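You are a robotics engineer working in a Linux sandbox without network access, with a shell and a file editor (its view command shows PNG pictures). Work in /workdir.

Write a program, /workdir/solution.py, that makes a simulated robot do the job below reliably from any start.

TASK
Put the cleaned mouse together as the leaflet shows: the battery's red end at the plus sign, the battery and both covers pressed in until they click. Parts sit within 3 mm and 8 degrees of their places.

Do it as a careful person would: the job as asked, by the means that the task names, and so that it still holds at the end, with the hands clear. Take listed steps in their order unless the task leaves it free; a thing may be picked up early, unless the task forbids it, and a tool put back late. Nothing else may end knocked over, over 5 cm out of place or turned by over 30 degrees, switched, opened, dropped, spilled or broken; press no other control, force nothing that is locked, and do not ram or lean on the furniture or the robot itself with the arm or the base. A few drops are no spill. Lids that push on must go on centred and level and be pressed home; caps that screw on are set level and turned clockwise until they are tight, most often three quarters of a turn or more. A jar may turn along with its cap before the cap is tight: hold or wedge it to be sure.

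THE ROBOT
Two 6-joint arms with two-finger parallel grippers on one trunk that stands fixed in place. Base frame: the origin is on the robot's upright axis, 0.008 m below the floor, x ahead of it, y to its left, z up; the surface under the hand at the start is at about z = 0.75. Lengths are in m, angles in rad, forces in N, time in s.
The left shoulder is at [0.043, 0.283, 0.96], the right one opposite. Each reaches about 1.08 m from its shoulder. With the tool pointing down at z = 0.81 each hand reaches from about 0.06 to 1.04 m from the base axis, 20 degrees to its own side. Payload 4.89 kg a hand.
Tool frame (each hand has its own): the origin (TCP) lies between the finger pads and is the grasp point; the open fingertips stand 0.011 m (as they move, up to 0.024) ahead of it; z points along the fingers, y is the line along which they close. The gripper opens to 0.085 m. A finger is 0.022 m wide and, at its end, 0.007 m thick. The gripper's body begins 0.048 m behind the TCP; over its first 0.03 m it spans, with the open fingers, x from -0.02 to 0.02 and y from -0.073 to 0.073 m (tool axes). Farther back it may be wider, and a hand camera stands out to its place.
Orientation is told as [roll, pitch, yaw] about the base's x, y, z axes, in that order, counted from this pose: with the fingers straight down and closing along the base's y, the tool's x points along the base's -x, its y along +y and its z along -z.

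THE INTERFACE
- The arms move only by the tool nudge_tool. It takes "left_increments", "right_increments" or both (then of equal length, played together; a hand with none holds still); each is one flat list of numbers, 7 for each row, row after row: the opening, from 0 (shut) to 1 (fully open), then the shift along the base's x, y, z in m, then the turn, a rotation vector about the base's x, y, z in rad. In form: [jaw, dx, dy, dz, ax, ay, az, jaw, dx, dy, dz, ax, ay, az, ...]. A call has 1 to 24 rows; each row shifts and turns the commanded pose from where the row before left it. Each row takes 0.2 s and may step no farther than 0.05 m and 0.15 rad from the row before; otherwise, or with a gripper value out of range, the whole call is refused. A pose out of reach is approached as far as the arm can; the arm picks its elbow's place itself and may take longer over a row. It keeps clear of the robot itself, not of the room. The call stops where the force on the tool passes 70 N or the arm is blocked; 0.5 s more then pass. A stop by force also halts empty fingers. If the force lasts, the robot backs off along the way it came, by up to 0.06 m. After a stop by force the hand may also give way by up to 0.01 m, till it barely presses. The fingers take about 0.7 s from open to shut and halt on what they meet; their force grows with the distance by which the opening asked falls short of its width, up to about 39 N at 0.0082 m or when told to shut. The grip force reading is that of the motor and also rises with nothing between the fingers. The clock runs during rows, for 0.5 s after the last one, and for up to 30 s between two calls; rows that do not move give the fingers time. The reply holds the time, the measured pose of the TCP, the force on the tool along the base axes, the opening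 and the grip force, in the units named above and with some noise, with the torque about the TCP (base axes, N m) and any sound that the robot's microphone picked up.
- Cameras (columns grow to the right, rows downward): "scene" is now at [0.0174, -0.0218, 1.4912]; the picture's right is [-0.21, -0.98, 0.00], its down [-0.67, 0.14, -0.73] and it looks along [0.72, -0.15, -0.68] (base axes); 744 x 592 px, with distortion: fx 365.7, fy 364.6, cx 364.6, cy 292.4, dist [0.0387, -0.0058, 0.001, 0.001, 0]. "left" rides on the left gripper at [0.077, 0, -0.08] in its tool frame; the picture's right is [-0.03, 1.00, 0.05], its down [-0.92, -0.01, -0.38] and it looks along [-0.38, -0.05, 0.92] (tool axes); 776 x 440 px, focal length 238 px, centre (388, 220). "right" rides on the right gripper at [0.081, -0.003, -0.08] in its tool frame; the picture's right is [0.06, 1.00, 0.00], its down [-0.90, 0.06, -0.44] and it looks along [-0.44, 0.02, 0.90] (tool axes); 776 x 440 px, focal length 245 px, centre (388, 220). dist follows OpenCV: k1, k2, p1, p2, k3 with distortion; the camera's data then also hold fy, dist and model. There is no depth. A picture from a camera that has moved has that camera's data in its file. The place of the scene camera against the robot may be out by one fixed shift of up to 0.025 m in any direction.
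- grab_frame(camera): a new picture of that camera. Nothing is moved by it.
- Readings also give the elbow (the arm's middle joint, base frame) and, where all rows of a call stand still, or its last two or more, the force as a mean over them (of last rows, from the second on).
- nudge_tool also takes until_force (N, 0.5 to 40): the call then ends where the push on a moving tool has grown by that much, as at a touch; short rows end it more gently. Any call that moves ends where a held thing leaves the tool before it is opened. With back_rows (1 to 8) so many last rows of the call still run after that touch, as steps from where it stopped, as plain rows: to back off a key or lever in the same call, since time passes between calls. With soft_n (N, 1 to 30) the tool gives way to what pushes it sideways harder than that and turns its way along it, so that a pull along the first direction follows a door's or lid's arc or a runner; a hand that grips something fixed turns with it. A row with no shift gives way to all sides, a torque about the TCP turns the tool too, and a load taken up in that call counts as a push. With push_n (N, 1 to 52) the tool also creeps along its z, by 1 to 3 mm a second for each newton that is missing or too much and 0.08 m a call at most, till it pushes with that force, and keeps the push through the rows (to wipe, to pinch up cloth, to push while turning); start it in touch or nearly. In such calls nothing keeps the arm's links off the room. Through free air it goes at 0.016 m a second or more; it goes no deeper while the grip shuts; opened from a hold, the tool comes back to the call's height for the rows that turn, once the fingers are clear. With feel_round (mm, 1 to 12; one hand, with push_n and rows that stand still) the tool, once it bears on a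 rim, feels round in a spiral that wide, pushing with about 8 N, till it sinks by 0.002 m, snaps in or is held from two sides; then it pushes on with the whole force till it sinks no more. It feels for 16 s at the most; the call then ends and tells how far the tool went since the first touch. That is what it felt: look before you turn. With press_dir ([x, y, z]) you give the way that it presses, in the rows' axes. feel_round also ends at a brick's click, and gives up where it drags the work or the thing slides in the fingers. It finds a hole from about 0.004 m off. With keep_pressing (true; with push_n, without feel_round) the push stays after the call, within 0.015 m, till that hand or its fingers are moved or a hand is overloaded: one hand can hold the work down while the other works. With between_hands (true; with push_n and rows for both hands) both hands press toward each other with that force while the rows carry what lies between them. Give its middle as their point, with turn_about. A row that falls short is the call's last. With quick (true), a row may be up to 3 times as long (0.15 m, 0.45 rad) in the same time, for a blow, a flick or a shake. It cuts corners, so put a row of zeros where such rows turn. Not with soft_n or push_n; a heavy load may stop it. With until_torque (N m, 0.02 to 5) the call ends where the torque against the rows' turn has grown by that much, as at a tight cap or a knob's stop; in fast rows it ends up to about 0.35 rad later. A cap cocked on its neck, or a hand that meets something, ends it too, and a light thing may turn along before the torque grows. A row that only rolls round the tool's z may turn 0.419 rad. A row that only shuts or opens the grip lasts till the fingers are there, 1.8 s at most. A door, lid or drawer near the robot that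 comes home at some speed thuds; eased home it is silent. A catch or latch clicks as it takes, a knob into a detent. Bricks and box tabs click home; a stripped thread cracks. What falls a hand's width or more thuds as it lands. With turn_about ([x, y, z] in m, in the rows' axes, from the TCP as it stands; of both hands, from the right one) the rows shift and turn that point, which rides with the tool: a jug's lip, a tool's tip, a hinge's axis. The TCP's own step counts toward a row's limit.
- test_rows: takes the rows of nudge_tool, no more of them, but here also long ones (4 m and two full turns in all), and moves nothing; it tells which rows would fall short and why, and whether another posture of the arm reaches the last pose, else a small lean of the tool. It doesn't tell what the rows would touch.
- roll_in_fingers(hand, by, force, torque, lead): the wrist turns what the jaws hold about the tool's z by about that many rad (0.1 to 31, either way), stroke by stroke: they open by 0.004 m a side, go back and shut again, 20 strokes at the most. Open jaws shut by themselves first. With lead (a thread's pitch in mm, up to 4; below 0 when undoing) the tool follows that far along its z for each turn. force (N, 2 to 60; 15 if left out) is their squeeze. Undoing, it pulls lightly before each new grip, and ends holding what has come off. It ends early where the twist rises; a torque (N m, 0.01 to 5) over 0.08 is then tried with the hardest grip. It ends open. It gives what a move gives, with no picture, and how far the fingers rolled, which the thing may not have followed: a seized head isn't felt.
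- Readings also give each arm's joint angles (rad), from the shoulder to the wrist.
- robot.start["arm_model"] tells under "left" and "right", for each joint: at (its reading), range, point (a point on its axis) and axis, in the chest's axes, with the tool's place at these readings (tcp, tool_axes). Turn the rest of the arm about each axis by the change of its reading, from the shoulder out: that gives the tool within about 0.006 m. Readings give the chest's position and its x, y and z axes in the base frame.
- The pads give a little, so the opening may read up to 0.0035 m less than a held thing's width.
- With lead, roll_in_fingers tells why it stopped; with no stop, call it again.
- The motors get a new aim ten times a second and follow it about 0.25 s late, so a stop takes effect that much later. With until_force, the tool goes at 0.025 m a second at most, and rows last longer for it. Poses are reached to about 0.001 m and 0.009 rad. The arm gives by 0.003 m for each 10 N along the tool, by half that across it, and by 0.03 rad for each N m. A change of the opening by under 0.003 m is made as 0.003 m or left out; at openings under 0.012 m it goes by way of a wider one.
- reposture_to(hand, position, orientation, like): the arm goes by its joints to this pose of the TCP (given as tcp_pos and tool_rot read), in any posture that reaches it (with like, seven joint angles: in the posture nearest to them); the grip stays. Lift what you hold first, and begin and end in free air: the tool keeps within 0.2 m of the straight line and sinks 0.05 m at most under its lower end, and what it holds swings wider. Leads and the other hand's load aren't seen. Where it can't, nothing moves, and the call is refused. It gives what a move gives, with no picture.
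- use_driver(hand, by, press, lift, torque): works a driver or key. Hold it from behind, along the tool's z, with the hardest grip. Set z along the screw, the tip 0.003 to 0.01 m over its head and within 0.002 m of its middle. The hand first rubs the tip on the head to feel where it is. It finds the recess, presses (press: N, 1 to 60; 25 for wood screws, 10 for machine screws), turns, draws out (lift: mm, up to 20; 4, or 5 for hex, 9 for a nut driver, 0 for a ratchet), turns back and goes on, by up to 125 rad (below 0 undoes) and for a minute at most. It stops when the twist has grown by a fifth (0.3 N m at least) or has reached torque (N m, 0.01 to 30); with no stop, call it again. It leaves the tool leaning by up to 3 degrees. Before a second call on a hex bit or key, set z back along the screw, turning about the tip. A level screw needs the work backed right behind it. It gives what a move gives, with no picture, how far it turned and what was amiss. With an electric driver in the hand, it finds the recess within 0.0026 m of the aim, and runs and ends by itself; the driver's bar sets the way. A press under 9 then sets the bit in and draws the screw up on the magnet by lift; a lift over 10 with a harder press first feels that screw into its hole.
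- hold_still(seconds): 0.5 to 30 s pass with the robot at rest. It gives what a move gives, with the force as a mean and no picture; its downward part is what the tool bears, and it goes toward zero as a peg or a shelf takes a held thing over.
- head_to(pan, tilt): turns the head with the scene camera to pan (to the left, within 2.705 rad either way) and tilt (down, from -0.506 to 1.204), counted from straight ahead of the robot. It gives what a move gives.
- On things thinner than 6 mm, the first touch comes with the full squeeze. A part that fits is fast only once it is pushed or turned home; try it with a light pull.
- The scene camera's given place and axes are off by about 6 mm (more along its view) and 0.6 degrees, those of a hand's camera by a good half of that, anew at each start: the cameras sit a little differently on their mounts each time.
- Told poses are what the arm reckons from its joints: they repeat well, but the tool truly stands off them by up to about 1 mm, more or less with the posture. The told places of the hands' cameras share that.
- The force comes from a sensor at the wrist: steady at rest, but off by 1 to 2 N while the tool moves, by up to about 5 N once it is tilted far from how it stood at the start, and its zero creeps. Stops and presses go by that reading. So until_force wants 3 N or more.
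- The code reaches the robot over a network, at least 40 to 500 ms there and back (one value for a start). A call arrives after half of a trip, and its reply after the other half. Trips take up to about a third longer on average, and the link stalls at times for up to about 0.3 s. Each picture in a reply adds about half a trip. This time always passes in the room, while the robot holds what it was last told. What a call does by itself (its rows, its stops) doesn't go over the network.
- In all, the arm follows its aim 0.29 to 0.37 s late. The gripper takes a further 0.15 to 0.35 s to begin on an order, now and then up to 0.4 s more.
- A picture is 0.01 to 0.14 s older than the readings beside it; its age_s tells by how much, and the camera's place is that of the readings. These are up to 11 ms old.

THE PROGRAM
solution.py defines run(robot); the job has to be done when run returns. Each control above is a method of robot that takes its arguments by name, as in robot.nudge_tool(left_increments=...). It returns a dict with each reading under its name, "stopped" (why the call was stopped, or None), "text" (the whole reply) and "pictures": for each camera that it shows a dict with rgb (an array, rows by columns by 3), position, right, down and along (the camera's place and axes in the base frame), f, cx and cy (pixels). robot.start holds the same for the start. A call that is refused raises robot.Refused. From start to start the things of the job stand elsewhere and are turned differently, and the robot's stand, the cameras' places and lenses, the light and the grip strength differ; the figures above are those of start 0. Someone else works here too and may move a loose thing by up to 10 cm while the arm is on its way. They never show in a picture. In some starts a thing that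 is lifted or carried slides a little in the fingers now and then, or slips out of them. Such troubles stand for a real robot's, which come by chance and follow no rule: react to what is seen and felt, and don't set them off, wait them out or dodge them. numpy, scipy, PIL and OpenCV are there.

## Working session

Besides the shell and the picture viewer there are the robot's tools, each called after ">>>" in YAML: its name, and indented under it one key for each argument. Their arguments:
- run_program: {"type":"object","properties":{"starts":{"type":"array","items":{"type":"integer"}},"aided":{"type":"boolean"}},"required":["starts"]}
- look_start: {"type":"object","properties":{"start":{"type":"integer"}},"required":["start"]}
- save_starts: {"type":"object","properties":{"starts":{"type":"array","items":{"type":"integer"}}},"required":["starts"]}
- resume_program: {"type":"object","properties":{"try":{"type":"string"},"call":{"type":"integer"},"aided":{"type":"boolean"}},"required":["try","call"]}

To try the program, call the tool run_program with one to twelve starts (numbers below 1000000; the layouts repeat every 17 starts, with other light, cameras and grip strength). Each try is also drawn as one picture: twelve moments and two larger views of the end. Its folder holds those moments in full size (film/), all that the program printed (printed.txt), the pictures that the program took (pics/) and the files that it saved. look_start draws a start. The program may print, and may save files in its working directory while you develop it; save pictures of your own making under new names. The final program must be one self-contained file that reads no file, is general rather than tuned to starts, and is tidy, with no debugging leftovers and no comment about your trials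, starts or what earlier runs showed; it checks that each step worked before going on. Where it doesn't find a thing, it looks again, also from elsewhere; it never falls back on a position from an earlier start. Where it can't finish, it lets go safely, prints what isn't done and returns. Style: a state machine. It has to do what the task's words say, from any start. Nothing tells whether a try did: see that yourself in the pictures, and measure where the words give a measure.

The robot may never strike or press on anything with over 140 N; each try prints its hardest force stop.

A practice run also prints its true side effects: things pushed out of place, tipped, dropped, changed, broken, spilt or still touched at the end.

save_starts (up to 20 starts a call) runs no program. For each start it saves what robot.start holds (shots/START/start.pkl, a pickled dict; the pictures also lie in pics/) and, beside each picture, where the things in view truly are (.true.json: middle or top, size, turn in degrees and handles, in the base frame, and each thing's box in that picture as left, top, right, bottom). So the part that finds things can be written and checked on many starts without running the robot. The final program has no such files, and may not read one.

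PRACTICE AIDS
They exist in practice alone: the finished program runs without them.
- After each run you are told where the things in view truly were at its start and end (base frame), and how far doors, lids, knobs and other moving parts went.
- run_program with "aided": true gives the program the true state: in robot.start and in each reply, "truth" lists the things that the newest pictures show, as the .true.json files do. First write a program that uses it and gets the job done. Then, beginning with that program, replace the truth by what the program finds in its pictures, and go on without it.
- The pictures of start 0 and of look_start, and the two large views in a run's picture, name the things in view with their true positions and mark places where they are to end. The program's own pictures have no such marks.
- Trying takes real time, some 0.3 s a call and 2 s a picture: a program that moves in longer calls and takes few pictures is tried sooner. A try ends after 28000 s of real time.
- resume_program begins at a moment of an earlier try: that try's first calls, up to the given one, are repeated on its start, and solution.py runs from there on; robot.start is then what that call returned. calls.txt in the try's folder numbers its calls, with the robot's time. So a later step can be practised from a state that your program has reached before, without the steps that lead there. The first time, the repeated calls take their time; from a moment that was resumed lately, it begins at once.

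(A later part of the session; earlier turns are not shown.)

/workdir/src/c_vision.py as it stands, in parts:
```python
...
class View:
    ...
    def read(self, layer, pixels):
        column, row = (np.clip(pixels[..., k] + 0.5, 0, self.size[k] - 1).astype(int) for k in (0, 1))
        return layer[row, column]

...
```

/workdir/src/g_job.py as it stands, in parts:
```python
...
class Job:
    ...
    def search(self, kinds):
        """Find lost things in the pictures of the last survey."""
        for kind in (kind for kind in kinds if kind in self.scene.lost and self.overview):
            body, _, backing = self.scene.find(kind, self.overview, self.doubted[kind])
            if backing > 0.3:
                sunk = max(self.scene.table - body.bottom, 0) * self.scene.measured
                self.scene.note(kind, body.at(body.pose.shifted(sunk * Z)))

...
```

```bash
cd /workdir && cat src/d_robot.py src/e_scene.py
```

```text
# ---------------------------------------------------------------------------------------------
# The robot
# ---------------------------------------------------------------------------------------------

class Arm:
    """Kinematics of one arm: a turntable, three parallel hinges, a wrist bend and a wrist roll."""

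    JOINTS = [0, 1, 3, 4, 5, 6]

    def __init__(self, model, chest):
        self.at = np.array(model["at"])[self.JOINTS]
        self.limits = np.array(model["range"])[self.JOINTS]
        self.points = np.array(model["point"])[self.JOINTS] + chest
        self.axes = unit(np.array(model["axis"])[self.JOINTS])
        self.tool = Pose(turn(turn_vector(np.transpose(model["tool_axes"]))), model["tcp"] + chest)
        self.shoulder = self.points[0]

    def pose(self, joints):
        pose = Pose()
        for point, rotation in zip(self.points, turn(self.axes * (joints - self.at)[:, None])):
            pose = pose @ Pose(rotation, point - rotation @ point)
        return pose @ self.tool

    def joints(self, poses):
        """Joint angles for an array of poses, in the posture of the start.

        They are not finite where a pose is out of reach or would bring the wrist down on the table.
        """
        def angle_about(axis, a, b):
            return np.arctan2(np.cross(a, b) @ axis, (a * b).sum(-1) - (a @ axis) * (b @ axis))

        def flat(v):
            return v - np.multiply.outer(v @ hinge, hinge)

        points, axes = self.points, self.axes
        hinge, bend_axis, roll_axis = axes[1], axes[4], axes[5]
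        home = points[5] + roll_axis * ((points[4] - points[5]) @ roll_axis)
        rotations = poses.R @ self.tool.R.T
        wrist = poses.p + rotations @ (home - self.tool.p) - points[0]
        upper, lower = flat(points[2] - points[1]), flat(points[3] - points[2])
        with np.errstate(invalid="ignore"):
            aside = np.arccos((home - points[0]) @ hinge / length(wrist[:, :2]))
            swing = angle_about(Z, hinge, wrist) - aside * np.sign(angle_about(Z, hinge, home - points[0]))
            back = turn(np.outer(-swing, Z))
            rotations, wrist = back @ rotations, np.einsum("nij,nj->ni", back, wrist) + points[0]
            pointing = rotations @ roll_axis
            bend = np.arcsin(pointing @ hinge) - np.arcsin(roll_axis @ hinge)
            bend *= np.sign(np.cross(bend_axis, roll_axis) @ hinge)
            pitch = angle_about(hinge, roll_axis, pointing)
            pitched = turn(np.outer(pitch, hinge))
            roll = angle_about(roll_axis, np.einsum("nji,nj->ni", rotations, pitched @ bend_axis), bend_axis)
            forearm_end = wrist + pitched @ (points[3] - home)
            span = flat(forearm_end - points[1])
            folded = angle_about(hinge, upper, lower)
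            cosine = (length(span) ** 2 - upper @ upper - lower @ lower) / (2 * length(upper) * length(lower))
            elbow = np.sign(folded) * np.arccos(cosine) - folded
        stretched = upper + np.outer(np.cos(elbow), lower) + np.outer(np.sin(elbow), np.cross(hinge, lower))
        lift = angle_about(hinge, stretched, span)
        senses = np.r_[np.sign([axes[0] @ Z, 1, axes[2] @ hinge, axes[3] @ hinge]), 1, 1]
        joints = self.at + senses * np.c_[wrap(swing), lift, elbow, pitch - lift - elbow, bend, roll]
        joints[:, 5] = wrap(joints[:, 5])
        joints[forearm_end[:, 2] < TABLE_HEIGHT + 0.085] = np.nan
        return joints

    def strain(self, poses):
        """How awkward each of an array of poses is; infinite where it is not safely reached."""
        tilt = np.arccos(np.clip(-poses.R[..., 2, 2], -1, 1))
        steep, result = tilt < STEEPEST_TILT, np.full(tilt.shape, np.inf)
        if steep.any():
            joints = self.joints(poses[steep])
            elbow, bend, roll = joints.T[[2, 4, 5]]
            inside = ((joints > self.limits[:, 0] + 0.12) & (joints < self.limits[:, 1] - 0.12)).all(1)
            cost = 3 * tilt[steep] + 6 * np.maximum(0.65 - elbow, 0) + 0.05 * abs(roll) + np.maximum(abs(roll) - 2.6, 0)
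            result[steep] = np.where(inside & (elbow > 0.35) & (np.sin(bend) > 0.4), cost, np.inf)
        return result

    def distance(self, points):
        """The level distance from the shoulder."""
        return length((points - self.shoulder)[..., :2])

    def outward(self, point):
        return unit((point - self.shoulder) * [1, 1, 0])


class Blocked(Exception):
    """A move through free air was stopped."""


class Hand:
    """One arm with its gripper and its camera."""

    MOST_ROWS = 24

    def __init__(self, robot, name):
        self.robot, self.name = robot, name
        self.arm = Arm(robot.start["arm_model"][name], np.array(robot.start["chest position"]))
        self.side = np.sign(self.arm.shoulder[1])
        self.clicks = 0  # catches heard to take, less those heard to let go
        self.note(robot.start)
        self.aim, self.jaw = self.pose, min(self.gap, FULL_GAP)
        self.mount, self.mount_readings = self.pose.inverse() @ camera_pose(robot.start["pictures"][name]), 1
        self.mount_error, self.calibrated = Pose(), False
        self.tints = []
        self.load, self.load_width = None, 0.0  # the body in the fingers, in the tool's frame

    def note(self, reply):
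        rotation = Rotation.from_euler("xyz", reply[f"{self.name}_tool_rot"]).as_matrix()
        self.pose = Pose(rotation @ TOOL_DOWN, reply[f"{self.name}_tcp_pos"])
        self.gap = reply[f"{self.name}_finger_gap"]
        self.force = np.array(reply[f"{self.name}_contact_force"])
        self.joints = np.array(reply[f"{self.name}_joint angles"])[Arm.JOINTS]
        self.listen(reply)

    def listen(self, reply):
        sounds = " ".join(re.findall(r"heard:.*", reply["text"]))
        self.clicks += len(re.findall("snap|click", sounds)) - sounds.count("pop")

    def bodies(self, pose):
        """The gripper and its load, as they would stand at a pose."""
        return [gripper(pose, self.gap), *([self.load.at(pose @ self.load.pose)] if self.load else [])]

    def picture(self):
        """A new picture. Each one also adds to the mean of the camera's told place on the tool."""
        reply = self.robot.grab_frame(camera=self.name)
        self.listen(reply)
        picture = reply["pictures"][self.name]
        change = self.mount.step_to(self.pose.inverse() @ camera_pose(picture))
        if length(change[:3]) < 1.5 * MM:
            self.mount_readings += 1
            self.mount = self.mount.stepped(change / self.mount_readings)
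        return picture

    def look(self):
        return View(self, self.picture())

    def follow(self, poses, step=0.045, **options):
        """Go through the poses in straight lines; a repeated pose is a pause. Tells of a stop."""
        rows, previous = [], self.aim
        for pose in poses:
            change = previous.step_to(pose)
            count = int(max(1, np.ceil(length(change[:3]) / step), np.ceil(length(change[3:]) / 0.145)))
            rows += [[self.jaw / FULL_GAP, *(change / count)]] * count
            previous = pose
        for first in range(0, len(rows), self.MOST_ROWS):
            numbers = np.ravel(rows[first:first + self.MOST_ROWS]).tolist()
            reply = self.robot.nudge_tool(**{f"{self.name}_increments": numbers}, **options)
            self.note(reply)
            if reply["stopped"]:
                self.aim = self.pose
                return reply["stopped"]
        self.aim = previous
        return None

    def glide(self, poses, step=0.045):
        """Follow poses through free air and come to rest."""
        stopped = self.follow([*poses, poses[-1]], step)
        if stopped:
            raise Blocked(stopped)
        miss = self.aim.step_to(self.pose)
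        self.aim = self.aim.stepped(miss * (0.3 if length(miss[:3]) < 1.5 * MM else 1.0))

    def settle(self, goal):
        """Go straight to a pose and take out what the joints' friction leaves over."""
        self.glide([goal], 0.02)
        for _ in range(4):
            miss = self.pose.step_to(goal)
            if length(miss[:3] * [1, 1, 0.3]) < 0.45 * MM and length(miss[3:]) < 0.008:
                break
            self.glide([self.aim.stepped(0.7 * miss)])

    def feel(self, shift, force, step=MM):
        """Move slowly by a shift, or until the push has grown by a force. Tells whether it was stopped."""
        goal = self.aim.shifted(shift)
        return bool(self.follow([goal, goal], step, until_force=force))

    def open_to(self, gap):
        self.jaw = float(np.clip(gap, 0, FULL_GAP))
        self.follow([self.aim, self.aim])

    def swing(self, start, goal):
        """Poses between two poses, with every joint turning evenly."""
        ends = self.arm.joints(Pose.stack([start, goal]))
        if not np.isfinite(ends[0]).all():
            ends[0] = self.joints
        if not np.isfinite(ends[1]).all():
            raise Blocked("out of reach")
        count = int(max(length(ends[1] - ends[0]) / 0.14, length(goal.p - start.p) / 0.04)) + 1
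        return [self.arm.pose(joints) for joints in np.linspace(*ends, count + 1)[1:-1]]


# ---------------------------------------------------------------------------------------------
# What is where
# ---------------------------------------------------------------------------------------------

class Scene:
    """The table and the things on it, as last seen. Parts in their seats ride with the base."""

    def __init__(self):
        self.table, self.scale, self.measured = TABLE_HEIGHT, 1.0, False
        self.things = {}
        self.lost = {LEAFLET, BASE, REST, *PARTS}
        self.seated = ()
        self.spread = np.zeros((0, 3))  # where things have stood, so where there is table
        self.taken_spots = []  # where something unseen was in the way of a load

    @property
    def loose(self):
        return [part for part in PARTS if part not in self.seated]

    @property
    def skyline(self):
        """The height of the tallest thing but the leaflet. A part that got lost may stand on end."""
        tops = [self.table + np.ptp(body.shape.corners, axis=0).max() if kind in self.lost and kind in PARTS
                else body.top for kind, body in self.things.items() if kind is not LEAFLET]
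        return max([self.table + 0.035, *tops])

    def note(self, kind, body):
        self.things[kind] = body
        self.lost.discard(kind)
        self.spread = np.vstack([self.spread, body.corners[body.corners[:, 2] < body.bottom + 2 * MM]])

    def others(self, *kinds):
        return [body for kind, body in self.things.items() if kind not in kinds]

    def looks(self, kind):
        return base_with(self.seated) if kind is BASE else kind

    def seat(self, kind):
        """A part as it would sit in the base."""
        return Body(kind.shape, self.things[BASE].pose @ Pose(p=kind.seat * self.scale), self.scale)

    def set_seated(self, kind, seated):
        self.seated = tuple(part for part in PARTS if (seated if part is kind else part in self.seated))
        self.things[BASE] = Body(self.looks(BASE).shape, self.things[BASE].pose, self.scale)
        if seated:
            self.things.pop(kind, None)
        else:
            self.things[kind] = self.seat(kind)

    def places(self, kind, views):
        """Where the pictures show a thing's colour, other than on things that have it too."""
        looks = self.looks(kind)
        slack = 0.005 if self.measured and all(view.hand.calibrated for view in views) else 0.03
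        low, high = (looks.heart[2] - 0.01, looks.heart[2] + 0.01) if kind.lies_flat else (0, 0.04)
        places = sightings(views, looks.colour, looks.patch_area * self.scale ** 2,
                           self.table + low - slack, self.table + high + slack)
        for other, body in self.things.items():
            if other is LEAFLET and kind is not LEAFLET:
                margin = max(0.012, 0.4 * np.sqrt(looks.patch_area))
            elif other is not kind and (kind is RECEIVER or (other is BASE and kind.colour in body.shape.colours)):
                margin = 2.5 * MM
            else:
                continue
            places = [place for place in places if body.distance(place[None], 0.05) > margin]
        return places[:1 if kind is REST else 5]  # a stretch of the table's wooden border can pass for the rest

    def guesses(self, kind, views):
        """A thing as it was last seen. A fallen receiver gleams in all greys, so its edges must give it away."""
        if kind not in self.things:
            return []
        sides = (X, Y) if kind is RECEIVER and views else ()
        traces = (trace(self.things[kind], up, views, self.table, self.others(kind, *self.lost)) for up in sides)
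        return sum(traces, [self.things[kind]])

    def fit_at(self, kind, place, views, others, guesses=()):
        """The best fit of a thing at a place, and the fit's merit."""
        looks, sized = self.looks(kind), self.measured and kind is not LEAFLET
        slack = 2 * MM if self.measured and views[0].hand.calibrated else 0.02
        known = [body for body in guesses if length(body.world(looks.heart) - place) < 0.02]
        fits = [recognise(looks, scale, place, views, self.table, slack, others, 1e-6 if sized else 0.05, known)
                for scale in ((self.scale,) if sized else (0.94, 1.0, 1.06))]
        return max(fits, key=lambda fit: fit[1])

    def find(self, kind, views, doubted=()):
        """The best fit of a thing in the pictures, how many show it, and how well they bear it out."""
        views = [view.without(self.looks(kind).colour, self.others(kind, *self.lost)) for view in views]
        lookalikes = [part for part in COVERS if kind in COVERS and part not in (kind, *self.seated)]
        others, places = self.others(kind, *lookalikes), self.places(kind, views)
        guesses = self.guesses(kind, views)
        for heart in (guess.world(self.looks(kind).heart) for guess in guesses):
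            places += [heart] * all(length(place - heart) > 0.02 for place in places)
        best = (0.0, None, [])
        for place in places:
            showing = sorted((view for view in views if view.shows(place)), key=lambda v: length(v.pose.p - place))
            near = max(([view for view in showing if view.hand is each.hand][:4] for each in showing), default=[],
                       key=lambda group: sum(length(view.pose.p - place) ** -2 for view in group))
            if near:
                body, worth = self.fit_at(kind, place, near, others, guesses)
                rank = worth * (1 if len(near) > 1 else 0.7) * 0.3 ** sum(length(place - p) < 0.025 for p in doubted)
                if rank > best[0] and all(self.fit_at(each, place, near, others)[1] < worth for each in lookalikes):
                    best = (rank, body, near)
        _, body, near = best
        return body, len(near), support(body, near, others) if body else 0.0

    def update_around(self, kind, views):
        """Measure a thing's neighbours too, and follow any that were moved."""
        centre = self.things[kind].middle
        for other, known in list(self.things.items()):
            shown = sum(view.shows(known.middle) for view in views)
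            if other not in (kind, LEAFLET) and shown > 1 and known.distance(centre[None], 0.2) < 0.15:
                body, count, backing = self.find(other, views)
                if count > 1 and backing > (0.45 if length(body.middle - known.middle) < 0.015 else 0.6):
                    self.things[other] = body

    def is_still_there(self, kind, view, slack=2 * MM):
        """Whether one picture fails to show that a thing has moved."""
        body, others = self.things[kind], self.others(kind)
        if len(view.support(body, others)) < 15:
            return True
        fit = refine(body, [view], others, SLIDING, (4, 3, 2))
        return support(fit, [view], others) > 0.4 and length(fit.middle - body.middle) < slack

    def has_risen(self, kind, view, shift):
        """Whether a picture shows a thing shifted by so much rather than where it was."""
        body, others = self.things[kind], self.others(kind)
        stayed, risen = (support(refine(guess, [view], others, SLIDING, (4, 3, 2)), [view], others)
                         for guess in (body, body.at(body.pose.shifted(shift))))
        return risen > max(stayed, 0.3)

    def is_in_seat(self, kind, body, height):
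        """Whether a part lies squarely in its seat, standing no more than a height above it."""
        seat = self.seat(kind)
        off = body.middle - seat.middle
        return length(off[:2]) < 2 * MM and off[2] < height and kind.angle(body.pose.R, seat.pose.R) < 0.12

    def inspect(self, kind, views):
        """A seated part as the pictures show it, and how well they bear it out."""
        rest = Body(base_with(tuple(part for part in self.seated if part is not kind)).shape,
                    self.things[BASE].pose, self.scale)
        others = [rest, *self.others(BASE)]
        body = refine(self.seat(kind), views, others, np.multiply(ANYHOW, 0.1), (4, 3, 2))
        return body, support(body, views, others)
```

```bash
cd /workdir && cat src/b_models.py; cat dev/hook.py; cat dev/t_plan.py
```

```text
# ---------------------------------------------------------------------------------------------
# Models, in mm at nominal size. The mouse's x points to its front and its z points up.
# ---------------------------------------------------------------------------------------------

MAT, BLACK, GREY, WHITE, RED, ORANGE, GREEN, TEAL, INK, WOOD, STEEL, UNSURE = range(12)
WARM = (RED, ORANGE)  # in some lights, one passes for the other
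PAINTS, SPREADS = np.hsplit(np.array([
    # red, green and blue as multiples of the mat's; spreads of log brightness, red and blue
    [0.90, 0.90, 0.90, 0.16, 0.030, 0.030],
    [0.28, 0.28, 0.28, 0.42, 0.090, 0.060],
    [0.70, 0.70, 0.70, 0.40, 0.050, 0.050],
    [1.35, 1.30, 1.22, 0.32, 0.045, 0.040],
    [1.35, 0.47, 0.44, 0.35, 0.240, 0.240],
    [1.33, 0.67, 0.30, 0.35, 0.155, 0.280],
    [0.32, 0.61, 0.38, 0.35, 0.200, 0.130],
    [0.39, 0.84, 0.85, 0.37, 0.210, 0.090],
    [0.26, 0.53, 0.52, 0.25, 0.160, 0.080],
    [1.10, 0.97, 0.78, 0.30, 0.035, 0.065],
    [0.58, 0.58, 0.57, 0.20, 0.035, 0.035],
    [0.90, 0.90, 0.90, 1.00, 1.000, 1.000]], np.float32), 2)


def box(x0, x1, y0, y1, z0, z1):
    return np.array(list(itertools.product((x0, x1), (y0, y1), (z0, z1))), float)


def lathe(profile, axis, centre=(0, 0, 0), sides=16):
    """Corners of a solid of revolution, from (height, radius) pairs along an axis."""
    angles = np.arange(sides) * 2 * np.pi / sides
    rings = [np.c_[np.full(sides, h), r * np.cos(angles), r * np.sin(angles)] for h, r in profile]
    return np.roll(np.vstack(rings), axis, 1) + centre


def mirrored(corners, colour):
    return [(corners, colour), (corners * [1, -1, 1], colour)]


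def base_shape():
    half = np.array([(-58.15, 13.1), (-54.55, 18.85), (-49.0, 22.95), (-38.8, 26.6), (-22.75, 28.8),
                     (4.8, 29.2), (22.75, 28.75), (46.2, 24.45), (54.1, 19.65), (58.2, 13.2)])
    outline = np.vstack([half, half[::-1] * [1, -1]])
    inward = unit(np.roll(outline, -1, 0) - outline)[:, ::-1] * [1, -1]
    mitre = inward + np.roll(inward, 1, 0)
    mitre /= (mitre * inward).sum(1)[:, None]
    rings = np.array([np.c_[outline + mitre * inset, np.full(len(outline), z)]
                      for inset, z in [(1.95, 0), (0, 3.1), (0, 9.9), (3.1, 13), (4.4, 13), (4.4, 0)]])
    floor = 3.0
    printed = (floor, 3.5)
    solids = [(rings[:, [i - 1, i]].reshape(-1, 3), BLACK) for i in range(len(outline))]
    solids += [(np.vstack([rings[-1], rings[-1] + [0, 0, floor]]), BLACK),
               (box(2, 10, -25, 25, 0, 13.2), BLACK)]
    solids += mirrored(lathe([(floor, 1.67), (8, 1.67)], 2, (19.05, 12, 0), 8), UNSURE)
    solids += mirrored(lathe([(8, 1.67), (9.95, 0.75)], 2, (19.05, 12, 0), 12), GREY)
    for side in (1, -1):
        for heights, colour in (((floor, 11.75), BLACK), ((11.75, 11.8), GREY)):
            socket = [box(-8.12, 8.12, side * 2.67, side * 4.4, *heights),
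                      box(side * 6.39, side * 8.12, -4.39, 4.39, *heights)]
            solids += [(wall + [-23.5, 16, 0], colour) for wall in socket]
        solids += [(box(side * 24.6, side * 27.6, -5, 5, floor, 14.6) + [-25, -4, 0], UNSURE)]
        for flank in (1, -1):
            clip = box(-2.4, 2.4, -1, 1, floor, 12.5) + [-25 + side * 17.7, -4 + flank * 8.4, 0]
            letter = [(-24.58 + side * 3.42 + flank * spread + edge, y, z) for z in printed
                      for spread, y in ((2.41, -7.03), (0.2, -0.82)) for edge in (-0.62, 0.62)]
            solids += [(clip, BLACK), (np.array(letter), WHITE)]
    plus = [(box(-a, a, -b, b, *printed) + [-7.1, -3.32, 0], RED) for a, b in ((4.63, 1.04), (1.04, 4.63))]
    return Shape([*solids, *plus, (box(-45.95, -39.75, -4.82, -3.2, *printed), WHITE)])


def board_shape():
    solids = [(box(-17, 17, -18, 18, 0, 2), GREEN), (box(-15.45, -7.5, -5, 5, 2, 4.05), BLACK)]
    solids += mirrored(lathe([(-0.01, 2), (2.01, 2)], 2, (-11, 12, 0), 8), UNSURE)
    solids += mirrored(box(2.15, 14.85, 10.55, 16.15, 2, 8.5), BLACK)
    solids += mirrored(box(10.6, 12.6, 12.05, 14.8, 8.5, 9.4), RED)
    solids += mirrored(box(-0.45, 8.55, 5.6, 9.2, 2, 16.4), WHITE)
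    prong = [(2.4, 16.4), (4.5, 16.4), (4.5, 21.3), (3.8, 21.3), (2.4, 20.05)]
    for side in (1, -1):
        corners = [(4.05 + side * x, y, z) for x, z in prong for y in (5.6, 9.2)]
        solids += mirrored(np.array(corners), WHITE)
    return Shape(solids)


def wheel_shape():
    tyre = lathe([(-3.5, 9.4), (-1.95, 11), (1.95, 11), (3.5, 9.4)], 1, sides=32)
    return Shape([(tyre, ORANGE), *mirrored(lathe([(3.5, 3), (5, 3)], 1), WHITE),
                  *mirrored(lathe([(5, 2), (9.5, 2)], 1), WHITE)])


def battery_shape():
    return Shape([(lathe([(-24.9, 6.45), (-24.35, 7), (8.05, 7)], 0, sides=32), WHITE),
                  (lathe([(8.05, 7), (22.95, 7), (23.5, 6.45)], 0, sides=32), RED),
                  (lathe([(23.5, 5.5), (25.05, 2.6)], 0), UNSURE),
                  (lathe([(-24.95, 5.5), (-24.9, 5.5)], 0), UNSURE)])


def receiver_shape():
    cap = [box(-7.1, 7.1, -2.65, 2.65, 12.6, 19.85), box(-6.55, 6.55, -3.2, 3.2, 12.6, 19.85),
           box(-6.55, 6.55, -2.65, 2.65, 12.05, 20.4)]
    return Shape([(np.vstack(cap), BLACK), (box(-6, 6, -2.25, 2.25, 0, 12.05), STEEL)])


def dome(sections):
    """Corners of a cover, from (x, height) pairs."""
    angles = np.linspace(0, np.pi, 25)
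    across = np.r_[1, np.sign(np.cos(angles)) * np.abs(np.cos(angles)) ** 0.755, -1]
    rings = []
    for x, height in sections:
        half_width = 28.75 * (1 - abs(x / 59.5) ** 3.2) ** (1 / 3.2)
        up = np.r_[0, 4.85 + (height - 4.85) * np.abs(np.sin(angles)) ** 0.755, 0]
        rings.append(np.c_[np.full(len(up), x), half_width * across, up])
    return np.vstack(rings)


def button_cover_shape():
    sections = [(6.1, 26.65), (14, 25.25), (22.7, 23.2), (30, 21.1), (38, 18.4),
                (45.3, 15.6), (50, 13.55), (53.5, 11.85), (56, 10.55), (57.9, 9.5)]
    slot = [(x, y, height + z) for x, height in sections[2:6] for y in (-4.6, 4.6) for z in (-0.25, 0.03)]
    return Shape([(dome(sections), TEAL), (np.array(slot), BLACK)])


def palm_cover_shape():
    sections = [(-57.95, 11.5), (-56, 13.95), (-53, 17.0), (-49, 20.0), (-44, 22.45),
                (-38, 24.35), (-30, 26.25), (-22, 27.45), (-13, 28.0), (-4, 27.85), (5.7, 26.75)]
    return Shape([(dome(sections), TEAL)])


def rest_shape():
    return Shape([(box(-98, 98, -40, 40, 0, 16), WOOD)])


def leaflet_shape():
    """The leaflet's stand, facing along -x, with the two large drawings of the finished mouse."""
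    def on_page(x, z, proud):
        return np.c_[np.multiply(z, 0.53) - proud, np.negative(x), z]

    angles = np.arange(20) * np.pi / 10
    across, up = (np.sign(wave) * np.abs(wave) ** 0.7 for wave in (np.cos(angles), np.sin(angles)))
    ovals = [(58 * across - 2, 48 + 27 * up - 14 * across), (61 * across + 133, 42 + 27 * up)]
    stand = np.vstack([box(0, 192, -211, 211, 0, 0), on_page([-211, 211], [265, 265], 0)])
    drawings = [np.vstack([on_page(x, z, 0), on_page(x, z, 0.3)]) for x, z in ovals]
    return Shape([(stand, WHITE), *zip(drawings, (INK, TEAL))])


def tip_reach(gap):
    """How far the fingertips stand ahead of the TCP at an opening."""
    return np.sqrt(0.0575 ** 2 - (gap / 2 - 0.0055) ** 2) - 0.0333


@functools.lru_cache(maxsize=None)
def gripper_shape(gap_in_tenths):
    """The gripper with its camera and wrist, in the tool's frame; the opening is in 0.1 mm."""
    face = gap_in_tenths / 20
    tip = tip_reach(gap_in_tenths * MM / 10) / MM

    def link(half_width, *joints):
        return np.vstack([lathe([(-half_width, 7), (half_width, 7)], 0, (0, y, z), 8)
                          for y, z in joints])

    knuckle, elbow = (face + 7.5, tip - 44.5), (face + 25.5, tip - 51)
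    return Shape([*mirrored(box(-11, 11, face, face + 0.5, tip - 37.5, tip), BLACK),
                  *mirrored(box(-11.2, 11.2, face + 0.2, face + 7.5, tip - 37.5, tip + 0.01), UNSURE),
                  *mirrored(box(-8, 8, face + 7.5, face + 13, tip - 44, tip - 12), UNSURE),
                  *mirrored(link(19, knuckle, (13.2, -77.5)), UNSURE),
                  *mirrored(link(14, knuckle, elbow, (55 + face / 6, -64 - face * 0.55)), UNSURE),
                  (np.vstack([box(-20, 20, -24, 24, -53, -52), box(-38, 38, -42, 42, -200, -85)]), UNSURE),
                  (lathe([(-300, 62), (-180, 62)], 2, sides=8), UNSURE),
                  (box(55, 110, -26, 26, -120, -66), UNSURE)])


def gripper(pose, gap):
    return Body(gripper_shape(round(max(gap, 0) * 10 / MM)), pose)


def spins(axis, count):
    return turn(np.outer(np.arange(count) * 2 * np.pi / count, axis))


class Pinch(typing.NamedTuple):
    """A way to take a thing: where, along which axis, how wide it is there, how deep the tips go."""
    point: tuple
    axis: np.ndarray
    width: float
    depths: tuple
    cost: float = 0.0


class Stance(typing.NamedTuple):
    """A way for a thing to stand: its direction that is then up, and the tilt from which it still settles so."""
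    up: np.ndarray
    slack: float


class Press(typing.NamedTuple):
    """How a part is pressed home: the fingertips' middle over it, and their opening."""
    point: tuple
    gap: float


class Kind:
    """What is known about a thing before it is seen."""

    def __init__(self, name, shape, colour, pinches=(), stances=(Stance(Z, 0.9),), seat=(0, 0, 0), press=None,
                 round_about=None, reversible=False, lies_flat=False, lead=0.0, proud=2.0, stand_off=0.0):
        self.name, self.shape, self.colour, self.pinches, self.stances = name, shape, colour, pinches, stances
        self.seat, self.press = np.multiply(seat, MM), press
        self.lead = lead * MM  # the height over its seat at which it is still free
        self.proud = proud * MM  # the most that it stands over its seat once it has gone in
        self.stand_off = stand_off * MM  # how far behind its seat it comes down, to miss its neighbour
        self.round_about, self.reversible, self.lies_flat = round_about, reversible, lies_flat
        points, normals, colours, _ = shape.skin(3000)
        patch = points[(colours == colour) & (normals[:, 2] > (0 if lies_flat else -2))]
        self.heart = patch.mean(0)  # the middle of the colour that it is known by
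        self.patch_area = ConvexHull(patch, qhull_options="QJ").area / 4

    @functools.lru_cache(maxsize=None)
    def twins(self, count=180):
        """The turns that leave it looking and fitting the same."""
        rolls = spins(Z, 1) if self.round_about is None else spins(self.round_about, count)
        return np.vstack([flip @ rolls for flip in spins(Z, 2 if self.reversible else 1)])

    @functools.lru_cache(maxsize=None)
    def squeezed(self, axis, share):
        """The shape, brought down to a share of its size along one axis."""
        middle, stretch = self.shape.middle / MM, np.where(np.arange(3) == axis, share, 1)
        return Shape([(middle + (corners - middle) * stretch, colour) for corners, colour in self.shape.solids])

    def nearest_twin(self, rotation, wanted):
        return rotation @ self.twins()[np.einsum("ij,nij->n", rotation.T @ wanted, self.twins()).argmax()]

    def angle(self, a, b):
        """The angle between two orientations, twins counting as one."""
        return np.arccos(np.clip(((self.nearest_twin(a, b) * b).sum() - 1) / 2, -1, 1))

    def uprightest(self, pose):
        return Pose(self.nearest_twin(pose.R, np.outer(Z, Z) + 1e-3 * pose.R), pose.p)


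REST = Kind("parts rest", rest_shape(), WOOD, reversible=True, lies_flat=True)
LEAFLET = Kind("leaflet", leaflet_shape(), INK, lies_flat=True)
BASE = Kind(
    "base", base_shape(), BLACK, lies_flat=True, stances=[Stance(Z, 0)],
    pinches=[Pinch((0, 0, 6.5), Y, 58.3, (4.5, 3)), *(Pinch((x, 0, 6.5), Y, 58, (4.5,), 1) for x in (-15, 15))])
BOARD = Kind(
    "circuit board", board_shape(), GREEN, seat=(30.05, 0, 3), lead=11,
    pinches=[Pinch((4.05, 0, 17), Y, 18.4, (5.5, 3)), Pinch((4.05, 0, 17), X, 9, (5.5, 3), 0.5),
             Pinch((0, 0, 2), Y, 36, (4, 1.3), 2), Pinch((0, 0, 2), X, 34, (4, 1.3), 2)])
WHEEL = Kind(
    "scroll wheel", wheel_shape(), ORANGE, seat=(34.1, 0, 21.4), lead=8, round_about=Y, reversible=True,
    stances=[Stance(Z, 0)],
    pinches=[Pinch((0, 0, 7), Y, 7, (2.7,)), Pinch((0, 0, 0), X, 22, (4.5, 3), 0.5),
             Pinch((0, 0, 0), Y, 19, (4,), 2), Pinch((0, 2, 0), X, 22, (1.5,), 4), Pinch((0, 7.5, 0), X, 4, (2,), 6)])
BATTERY = Kind(
    "battery", battery_shape(), RED, seat=(-25, -4, 10), lead=13, proud=6.5, round_about=X, press=Press((0, 0), 0),
    pinches=[Pinch((0, 0, 0), Y, 14, (4, 2.5)), *(Pinch((x, 0, 0), Y, 14, (4,), 1.5) for x in (-13, 13)),
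             Pinch((0, 0, 0), X, 50, (5, 3.5), 2), *(Pinch((x, 0, 0), Y, 14, (1,), 6) for x in (-19, 0, 18))])
RECEIVER = Kind(
    "receiver", receiver_shape(), BLACK, seat=(-23.5, 16, 3), lead=11, proud=4, reversible=True,
    press=Press((0, 0), 0), stances=[Stance(Z, 0), Stance(Y, 0.5), Stance(-Y, 0.5)],
    pinches=[Pinch((0, 0, 16.2), Y, 6.4, (3.5, 2)), Pinch((0, 0, 16.2), X, 14.2, (3.5, 2, 1), 0.3),
             Pinch((0, 1.8, 17), X, 14.2, (3, 2, 1), 1.5), Pinch((0, 0, 10.2), Z, 20.4, (1,), 6),
             Pinch((0, 0, 3), Y, 4.5, (2,), 6), Pinch((0, 0, 3), X, 12, (2,), 6)])
BUTTON_COVER = Kind(
    "button cover", button_cover_shape(), TEAL, seat=(0, 0, 10), lead=9, proud=3.5,
    press=Press((39, 0), 16), stances=[Stance(Z, 0.75), Stance(X, 0.25)],
    pinches=[Pinch((15, 0, 4.5), Y, 57.4, (3.2, 1.5)), Pinch((32, 0, 7.5), X, 51.8, (5, 2), 2)])
PALM_COVER = Kind(
    "palm cover", palm_cover_shape(), TEAL, seat=(0, 0, 10), lead=9, proud=3.5, stand_off=4,
    press=Press((-33, 0), 0), stances=[Stance(Z, 0.75), Stance(-X, 0.25)],
    pinches=[Pinch((-12, 0, 4.5), Y, 57.5, (3.2, 1.5)), Pinch((-26.1, 0, 7.5), X, 63.7, (5, 2), 2)])
PARTS = [BOARD, WHEEL, BATTERY, RECEIVER, BUTTON_COVER, PALM_COVER]  # in the leaflet's order
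COVERS = [BUTTON_COVER, PALM_COVER]
CLICKING = [BATTERY, *COVERS]


@functools.lru_cache(maxsize=None)
def base_with(parts):
    """The base as it looks with some parts in their seats."""
    solids = [(corners + part.seat / MM, colour) for part in (BASE, *parts)
              for corners, colour in part.shape.solids]
    covers = [part for part in parts if part in COVERS]
    for cover in covers:
        rim = cover.shape.corners[cover.shape.corners[:, 2] == 0] * 0.96 / MM
        solids.append((np.vstack([rim + 2.9 * Z, rim + 10.1 * Z]), BLACK))  # the hollow that it hides
    return Kind(BASE.name, Shape(solids), TEAL if covers else BLACK, lies_flat=True)



# ======== dev hook ========
import pickle, time, traceback
np.set_printoptions(suppress=True, linewidth=170)
_N={BASE:'mouse base',BOARD:'circuit board',WHEEL:'scroll wheel',BATTERY:'mouse battery',RECEIVER:'mouse receiver',BUTTON_COVER:'button cover',PALM_COVER:'palm cover',REST:'parts rest',LEAFLET:'leaflet'}
def mm(v,d=1): return (np.asarray(v)*1000).round(d)
class _Rec:
    def __init__(s,robot):
        s.r=robot; s.start=robot.start; s.Refused=robot.Refused; s.log=[]; s.T={t['name']:t for t in robot.start.get('truth',[])}; s.time=0; s.verbose=False
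    def __getattr__(s,name):
        def call(**kw):
            try: r=getattr(s.r,name)(**kw)
            except s.Refused as e:
                print('      REFUSED',e); s.log.append((name,kw,None)); raise
            s.log.append((name,kw,r)); s.T.update({t['name']:t for t in r.get('truth',[])}); s.time=r.get('time',s.time)
            extra=[l for l in r['text'].split('\n') if l and name!='grab_frame' and not l.startswith(('left_','right_','time','chest','head','left joints','right joints'))]
            if name!='grab_frame' and (s.verbose or extra or r['stopped']):
                h='left' if 'left_increments' in kw else 'right'
                print('      #%d'%len(s.log),mm(r[h+'_tcp_pos']),'F',np.round(r[h+'_contact_force'],1),'gap',mm(r[h+'_finger_gap']),(r['stopped'] or '')[:60],'|',' / '.join(l for l in extra if not (r['stopped'] and r['stopped'] in l))[:200])
            return r
        return call
def _hook(rec):
    def err(k,b):
        t=rec.T.get(_N[k])
        if t is None or b is None: return ''
        yaw=np.degrees(np.arctan2(b.pose.R[1,0],b.pose.R[0,0])); per=180 if k.reversible else 360
        return 'err %s yaw %.0f (true tilt %s)'%(mm(b.middle-t['centre']),(yaw-t['yaw']+per/2)%per-per/2,t['tilt'])
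    def tilt(R): return np.degrees(np.arccos(np.clip(R[2,2],-1,1)))
    def still(s,r,dt,k,v,*a):
        if a or not r:
            b,o=s.things[k],s.others(k); f=refine(b,[v],o,SLIDING,(4,3,2))
            print('    still' if r else '    MOVED',k.name,'n',len(v.support(b,o)),'sup %.2f'%support(f,[v],o),mm(f.middle-b.middle,2))
    def wrapm(cls,name,before=None,after=None):
        f=getattr(cls,name)
        def g(self,*a,**k):
            if before: before(self,*a)
            t=time.process_time(); r=f(self,*a,**k)
            if after: after(self,r,time.process_time()-t,*a)
            return r
        setattr(cls,name,g)
    for st in State:
        if st is State.DONE: continue
        def before(j,st=st):
            rec.verbose=st.name in VERBOSE
            print('%s %s %s #%d t=%.0f'%(st.name,j.kind.name,j.hand.name,len(rec.log),rec.time),flush=True)
        def after(j,r,dt,st=st):
            if st is State.CALIBRATE: print('    mount',mm(Pose().step_to(j.hand.mount_error)),'scale %.4f table %.4f'%(j.scene.scale,j.scene.table),err(j.kind,j.scene.things[j.kind]))
        wrapm(Job,st.name.lower(),before,after)
    wrapm(Scene,'find',None,lambda s,r,dt,k,*a: print('    find',k.name,'none' if r[0] is None else '%s tilt %.0f n %d sup %.2f %s'%(mm(r[0].middle,0),tilt(k.uprightest(r[0].pose).R),r[1],r[2],err(k,Body(k.shape,r[0].pose,r[0].scale))),'%.1fs'%dt))
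    wrapm(Scene,'is_still_there',None,still)
    wrapm(Job,'best_plan',None,lambda j,p,dt,k,*a: print('    plan',k.name,'none' if not p else '%s cost %.1f %s w %.1f open %.1f tilt %.0f/%.0f tip %s goal %s'%(p.hand.name,p.cost,'SEAT' if p.seating else 'REST',p.width*1000,p.opening*1000,tilt(-p.tool.R),tilt(-(p.goal@p.grasp).R),mm(p.grasp(Z*tip_reach(p.width))),mm(p.goal.p,0)),'%.1fs'%dt))
    wrapm(Scene,'inspect',None,lambda s,r,dt,k,*a: print('    inspect',k.name,'sup %.2f'%r[1],mm((r[0].middle-s.seat(k).middle)@s.seat(k).pose.R),'ang %.1f'%np.degrees(k.angle(r[0].pose.R,s.seat(k).pose.R)),'seat',err(k,s.seat(k))))
    wrapm(Job,'height_over',None,lambda j,r,dt,*a: print('    height',mm(r)))
    def lb(j): j._before=j.hand.load.pose
    wrapm(Job,'load_is_there',lb,lambda j,r,dt: print('    load',('sup %.2f d %s gap %.1f %s'%(j.load_backing,mm(j._before.step_to(j.hand.load.pose)),j.hand.gap*1000,err(j.kind,j.hand.bodies(j.hand.pose)[1]))) if r else 'GONE'))
VERBOSE=()
DROPS=0
def _drops(rec):
    rng=np.random.default_rng(int(abs(rec.start['pictures']['left']['f'])*1000)); done=collections.Counter(); f=Job.carry
    def carry(j):
        k,h=j.kind,j.hand
        if done[k] or rng.random()>DROPS*(0.5 if k in (WHEEL,BASE) else 1): done[k]+=1; return f(j)
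        done[k]+=1; goal=j.plan.goal@j.plan.grasp; u=rng.uniform(0,1) if rng.random()<0.6 else 1
        P=h.pose.stepped(u*h.pose.step_to(goal)).shifted(rng.normal(0,0.008,3)*[1,1,0])
        for _ in range(20):
            a=rng.uniform(-1,1)*(1.0 if k in COVERS else 0.5); Q=P@Pose(turn(a*Y))
            if h.arm.strain(Q.shifted(0.05*Z)[None])[0]<np.inf: P=Q; break
        P=P.shifted(Z*j.planner.rise_needed(h,P)); j.travel(P); jaw=h.jaw
        print('      FORCED DROP u %.2f a %.2f'%(u,a),mm(P.p,0)); h.open_to(h.load_width+0.005); h.follow([h.aim]*4); h.open_to(jaw)
        raise Blocked('drop')
    Job.carry=carry
def run(robot):
    rec=_Rec(robot); _drops(rec); _hook(rec)
    try: Job(rec).run()
    except Exception: traceback.print_exc(file=__import__('sys').stdout)
    if type(robot).__name__ not in ('Replay','Fake'):
        for n,k,r in rec.log:
            for p in (r or {}).get('pictures',{}).values(): p['rgb']=None
        pickle.dump(({k:v for k,v in robot.start.items() if k!='pictures'},rec.log),open('log.pkl','wb'))
    print(' '*2500)
# t_plan.py kind-prefix N : planning-only regrasp chains from every stable stance
import sys; sys.path.insert(0,'/workdir/dev')
from fake import *
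def settle(k,R):
    C=k.shape.corners; com=k.shape.skin(3000)[0].mean(0) if k.colour!=TEAL else k.heart+0.003*Z; u=R[2].copy(); rng=np.random.default_rng(0)
    h=lambda U: U@com-(U@C.T).min(-1)
    for s in [0.02]*150+[0.003]*20:
        U=unit(u+np.vstack([np.zeros(3),rng.normal(0,s,(12,3))])); u=U[h(U).argmin()]
    return turn_onto(R@u,Z)@R
if __name__=='__main__':
  for n in range(int(sys.argv[2])):
    F=Fake(n,{}); J=Job(F); sc=J.scene; sc.table,sc.scale,sc.measured=F.z,F.S,True
    for q,b in F.B.items(): sc.note(q,b)
    for h in J.hands: h.calibrated=True
    k=next(p for p in PARTS if p.name.startswith(sys.argv[1]))
    for p in PARTS[:PARTS.index(k)]: sc.set_seated(p,True)
    while True:
        R=settle(k,Rotation.random(random_state=F.rng).as_matrix())
        if k.uprightest(Pose(R)).R[2,2]<0.9: break
    b=sc.things[k]; out=''; t=time.time()
    for step in range(5):
        b=sc.things[k]=F.ground(b.at(Pose(R,b.middle-R@k.shape.middle*F.S)))
        p=J.best_plan(k,J.hands,True); out+=' up %s'%k.uprightest(b.pose).R[2].round(1)
        if not p: out+=' NONE'; break
        out+=' -%s w%.0f %.0f/%.0f->'%('SEAT' if p.seating else 'rest',p.width/F.S*1000,*[np.degrees(np.arccos(-P.R[2,2])) for P in (p.tool,p.goal@p.grasp)])
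        if p.seating: break
        b=b.at(p.goal); R=settle(k,p.goal.R); J.visits[State.SET_DOWN,k]+=1
    print(n,'%.2f %.0fs'%(F.S,time.time()-t),out,flush=True)
```

```bash
cd /workdir && grep -n "cost 8.8 SEAT" runs/022_start155/printed.txt | head -3; awk 'NR>=150 && NR<=215' runs/022_start155/printed.txt | cut -c1-200; ls runs/022_start155
```

```text
164:    plan button cover right cost 8.8 SEAT w 57.7 open 77.7 tilt 60/30 tip [16.9  0.  -0.3] goal [ 859. -244.  755.] 0.1s
178:    plan button cover right cost 8.8 SEAT w 57.7 open 77.7 tilt 60/30 tip [16.9  0.  -0.3] goal [ 859. -244.  755.] 0.1s
183:    plan button cover right cost 8.8 SEAT w 57.7 open 77.7 tilt 60/30 tip [16.9  0.  -0.3] goal [ 859. -245.  755.] 0.1s
AIM button cover right #233 t=506
PICK button cover right #233 t=506
    load sup 0.55 d [-0.2  0.2  0.3 -5.1  2.6  2. ] gap 56.4 
CARRY button cover right #240 t=523
    plan button cover right cost 43.4 REST w 57.7 open 56.4 tilt 40/53 tip [14.6 -0.2  6.8] goal [801. -99. 746.] 0.0s
SET_DOWN button cover right #241 t=530
    load sup 0.61 d [-0.2 -0.   0.3 -5.1  1.2  1.9] gap 56.4 
      #243 [799.7 -93.8 766.8] F [-0.7  0.7 -0.3] gap 56.4 stopped in row 16 (right hand): the force on the tool change | 
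CHOOSE button cover right #245 t=538
    plan button cover right cost 23.9 REST w 57.7 open 77.7 tilt 22/54 tip [10.9  0.  11.5] goal [ 821. -105.  743.] 0.6s
LOCATE button cover right #245 t=538
    find button cover [ 803. -111.  772.] tilt 90 n 3 sup 0.82  1.3s
    find parts rest [831. 112. 753.] tilt 0 n 2 sup 0.90  0.2s
CHOOSE button cover right #251 t=548
    plan button cover right cost 8.8 SEAT w 57.7 open 77.7 tilt 60/30 tip [16.9  0.  -0.3] goal [ 859. -244.  755.] 0.1s
AIM button cover right #251 t=548
    find base [ 859. -244.  762.] tilt 0 n 3 sup 0.83  1.3s
    inspect circuit board sup 0.78 [ 0.1 -0.1  0.1] ang 0.1 seat 
    inspect scroll wheel sup 0.85 [-0.4  0.1  0.1] ang 0.1 seat 
    inspect battery sup 0.94 [ 0.2 -0.   0.1] ang 0.4 seat 
PICK button cover right #258 t=563
    load sup 0.78 d [ 0.1  0.1  0.2 -0.1  0.1  2.2] gap 55.9 
CARRY button cover right #266 t=581
    plan button cover none 0.0s
SET_DOWN button cover right #267 t=584
    load sup 0.77 d [ 0.  -0.   0.  -0.1  0.6  1. ] gap 55.9 
      #269 [ 803.5 -114.2  765.2] F [-3.3  0.7  5.1] gap 55.9 stopped in row 13 (right hand): the force on the tool change | 
CHOOSE button cover right #271 t=591
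    plan button cover right cost 8.8 SEAT w 57.7 open 77.7 tilt 60/30 tip [16.9  0.  -0.3] goal [ 859. -244.  755.] 0.1s
LOCATE button cover right #271 t=591
    find button cover [ 803. -111.  772.] tilt 90 n 3 sup 0.77  1.4s
    find base [ 859. -245.  762.] tilt 0 n 3 sup 0.80  1.6s
CHOOSE button cover right #277 t=600
    plan button cover right cost 8.8 SEAT w 57.7 open 77.7 tilt 60/30 tip [16.9  0.  -0.3] goal [ 859. -245.  755.] 0.1s
AIM button cover right #277 t=600
    find base [ 859. -244.  762.] tilt 0 n 3 sup 0.81  1.3s
    inspect circuit board sup 0.77 [ 0.1 -0.1  0.2] ang 0.2 seat 
    inspect scroll wheel sup 0.90 [-0.4  0.1  0.1] ang 0.3 seat 
    inspect battery sup 0.95 [ 0.3 -0.  -0. ] ang 0.4 seat 
PICK button cover right #283 t=613
    load sup 0.77 d [0.2 0.1 0.5 1.6 0.9 3.6] gap 55.9 
CARRY button cover right #291 t=631
    plan button cover none 0.0s
SET_DOWN button cover right #292 t=634
    load sup 0.78 d [ 0.1 -0.  -0.   0.1  1.3  1.5] gap 55.9 
      #294 [ 803.6 -114.6  765.1] F [-2.6  0.9  4.7] gap 55.9 stopped in row 13 (right hand): the force on the tool change | 
CHOOSE button cover right #296 t=642
    plan button cover right cost 8.8 SEAT w 57.7 open 77.7 tilt 60/30 tip [16.9  0.  -0.3] goal [ 859. -244.  755.] 0.1s
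LOCATE button cover right #296 t=642
    find button cover [ 803. -111.  771.] tilt 90 n 3 sup 0.81  1.4s
    find base [ 859. -245.  762.] tilt 0 n 3 sup 0.85  1.6s
CHOOSE button cover right #302 t=651
    plan button cover right cost 8.8 SEAT w 57.7 open 77.7 tilt 60/30 tip [16.9  0.  -0.3] goal [ 859. -245.  755.] 0.1s
AIM button cover right #302 t=651
    find base [ 859. -244.  762.] tilt 0 n 3 sup 0.81  1.3s
    inspect circuit board sup 0.72 [ 0.1 -0.1  0.1] ang 0.1 seat 
    inspect scroll wheel sup 0.82 [-0.4  0.1  0.1] ang 0.2 seat 
    inspect battery sup 0.94 [ 0.2 -0.   0. ] ang 0.4 seat 
PICK button cover right #308 t=664
    load sup 0.75 d [ 0.1  0.2  0.3 -1.6  0.8  7.6] gap 55.9 
CARRY button cover right #316 t=682
    plan button cover none 0.0s
SET_DOWN button cover right #317 t=685
    load sup 0.76 d [ 0.1 -0.  -0.  -2.3  1.3  4.5] gap 55.9 
      #319 [ 804.6 -113.9  765.7] F [-3.2  1.   4.5] gap 55.9 stopped in row 13 (right hand): the force on the tool change | 
CHOOSE button cover right #321 t=692
calls.txt
film
film.png
log.pkl
pics
printed.txt
solution.py
```

```bash
cd /workdir && python3 - <<'E'
import glob,re
for f in sorted(glob.glob('runs/*/printed.txt')):
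    L=open(f).read().split('\n')
    for i,l in enumerate(L):
        m=re.search(r'plan (\w+ cover) .* SEAT w (\S+) open (\S+) tilt (\d+)/(\d+) tip (\[.*?\])',l)
        if m and i and L[i-1].startswith('CARRY') and int(m[5])>12:
            nxt=[x.strip()[:40] for x in L[i+1:i+14] if 'height' in x or x.startswith(('PRESS','AIM','CARRY'))][:3]
            print(f[5:18],m.groups(),nxt)
E
```

```text
021_start140/ ('button cover', '61.4', '58.3', '0', '15', '[16.   0.   2.6]') ['height 1.6', 'PRESS button cover right #638 t=1030', 'height -4.1']
021_start140/ ('palm cover', '61.5', '58.8', '2', '14', '[-12.6   0.    1.9]') ['height 1.5', 'PRESS palm cover right #683 t=1105', 'height -1.7']
```

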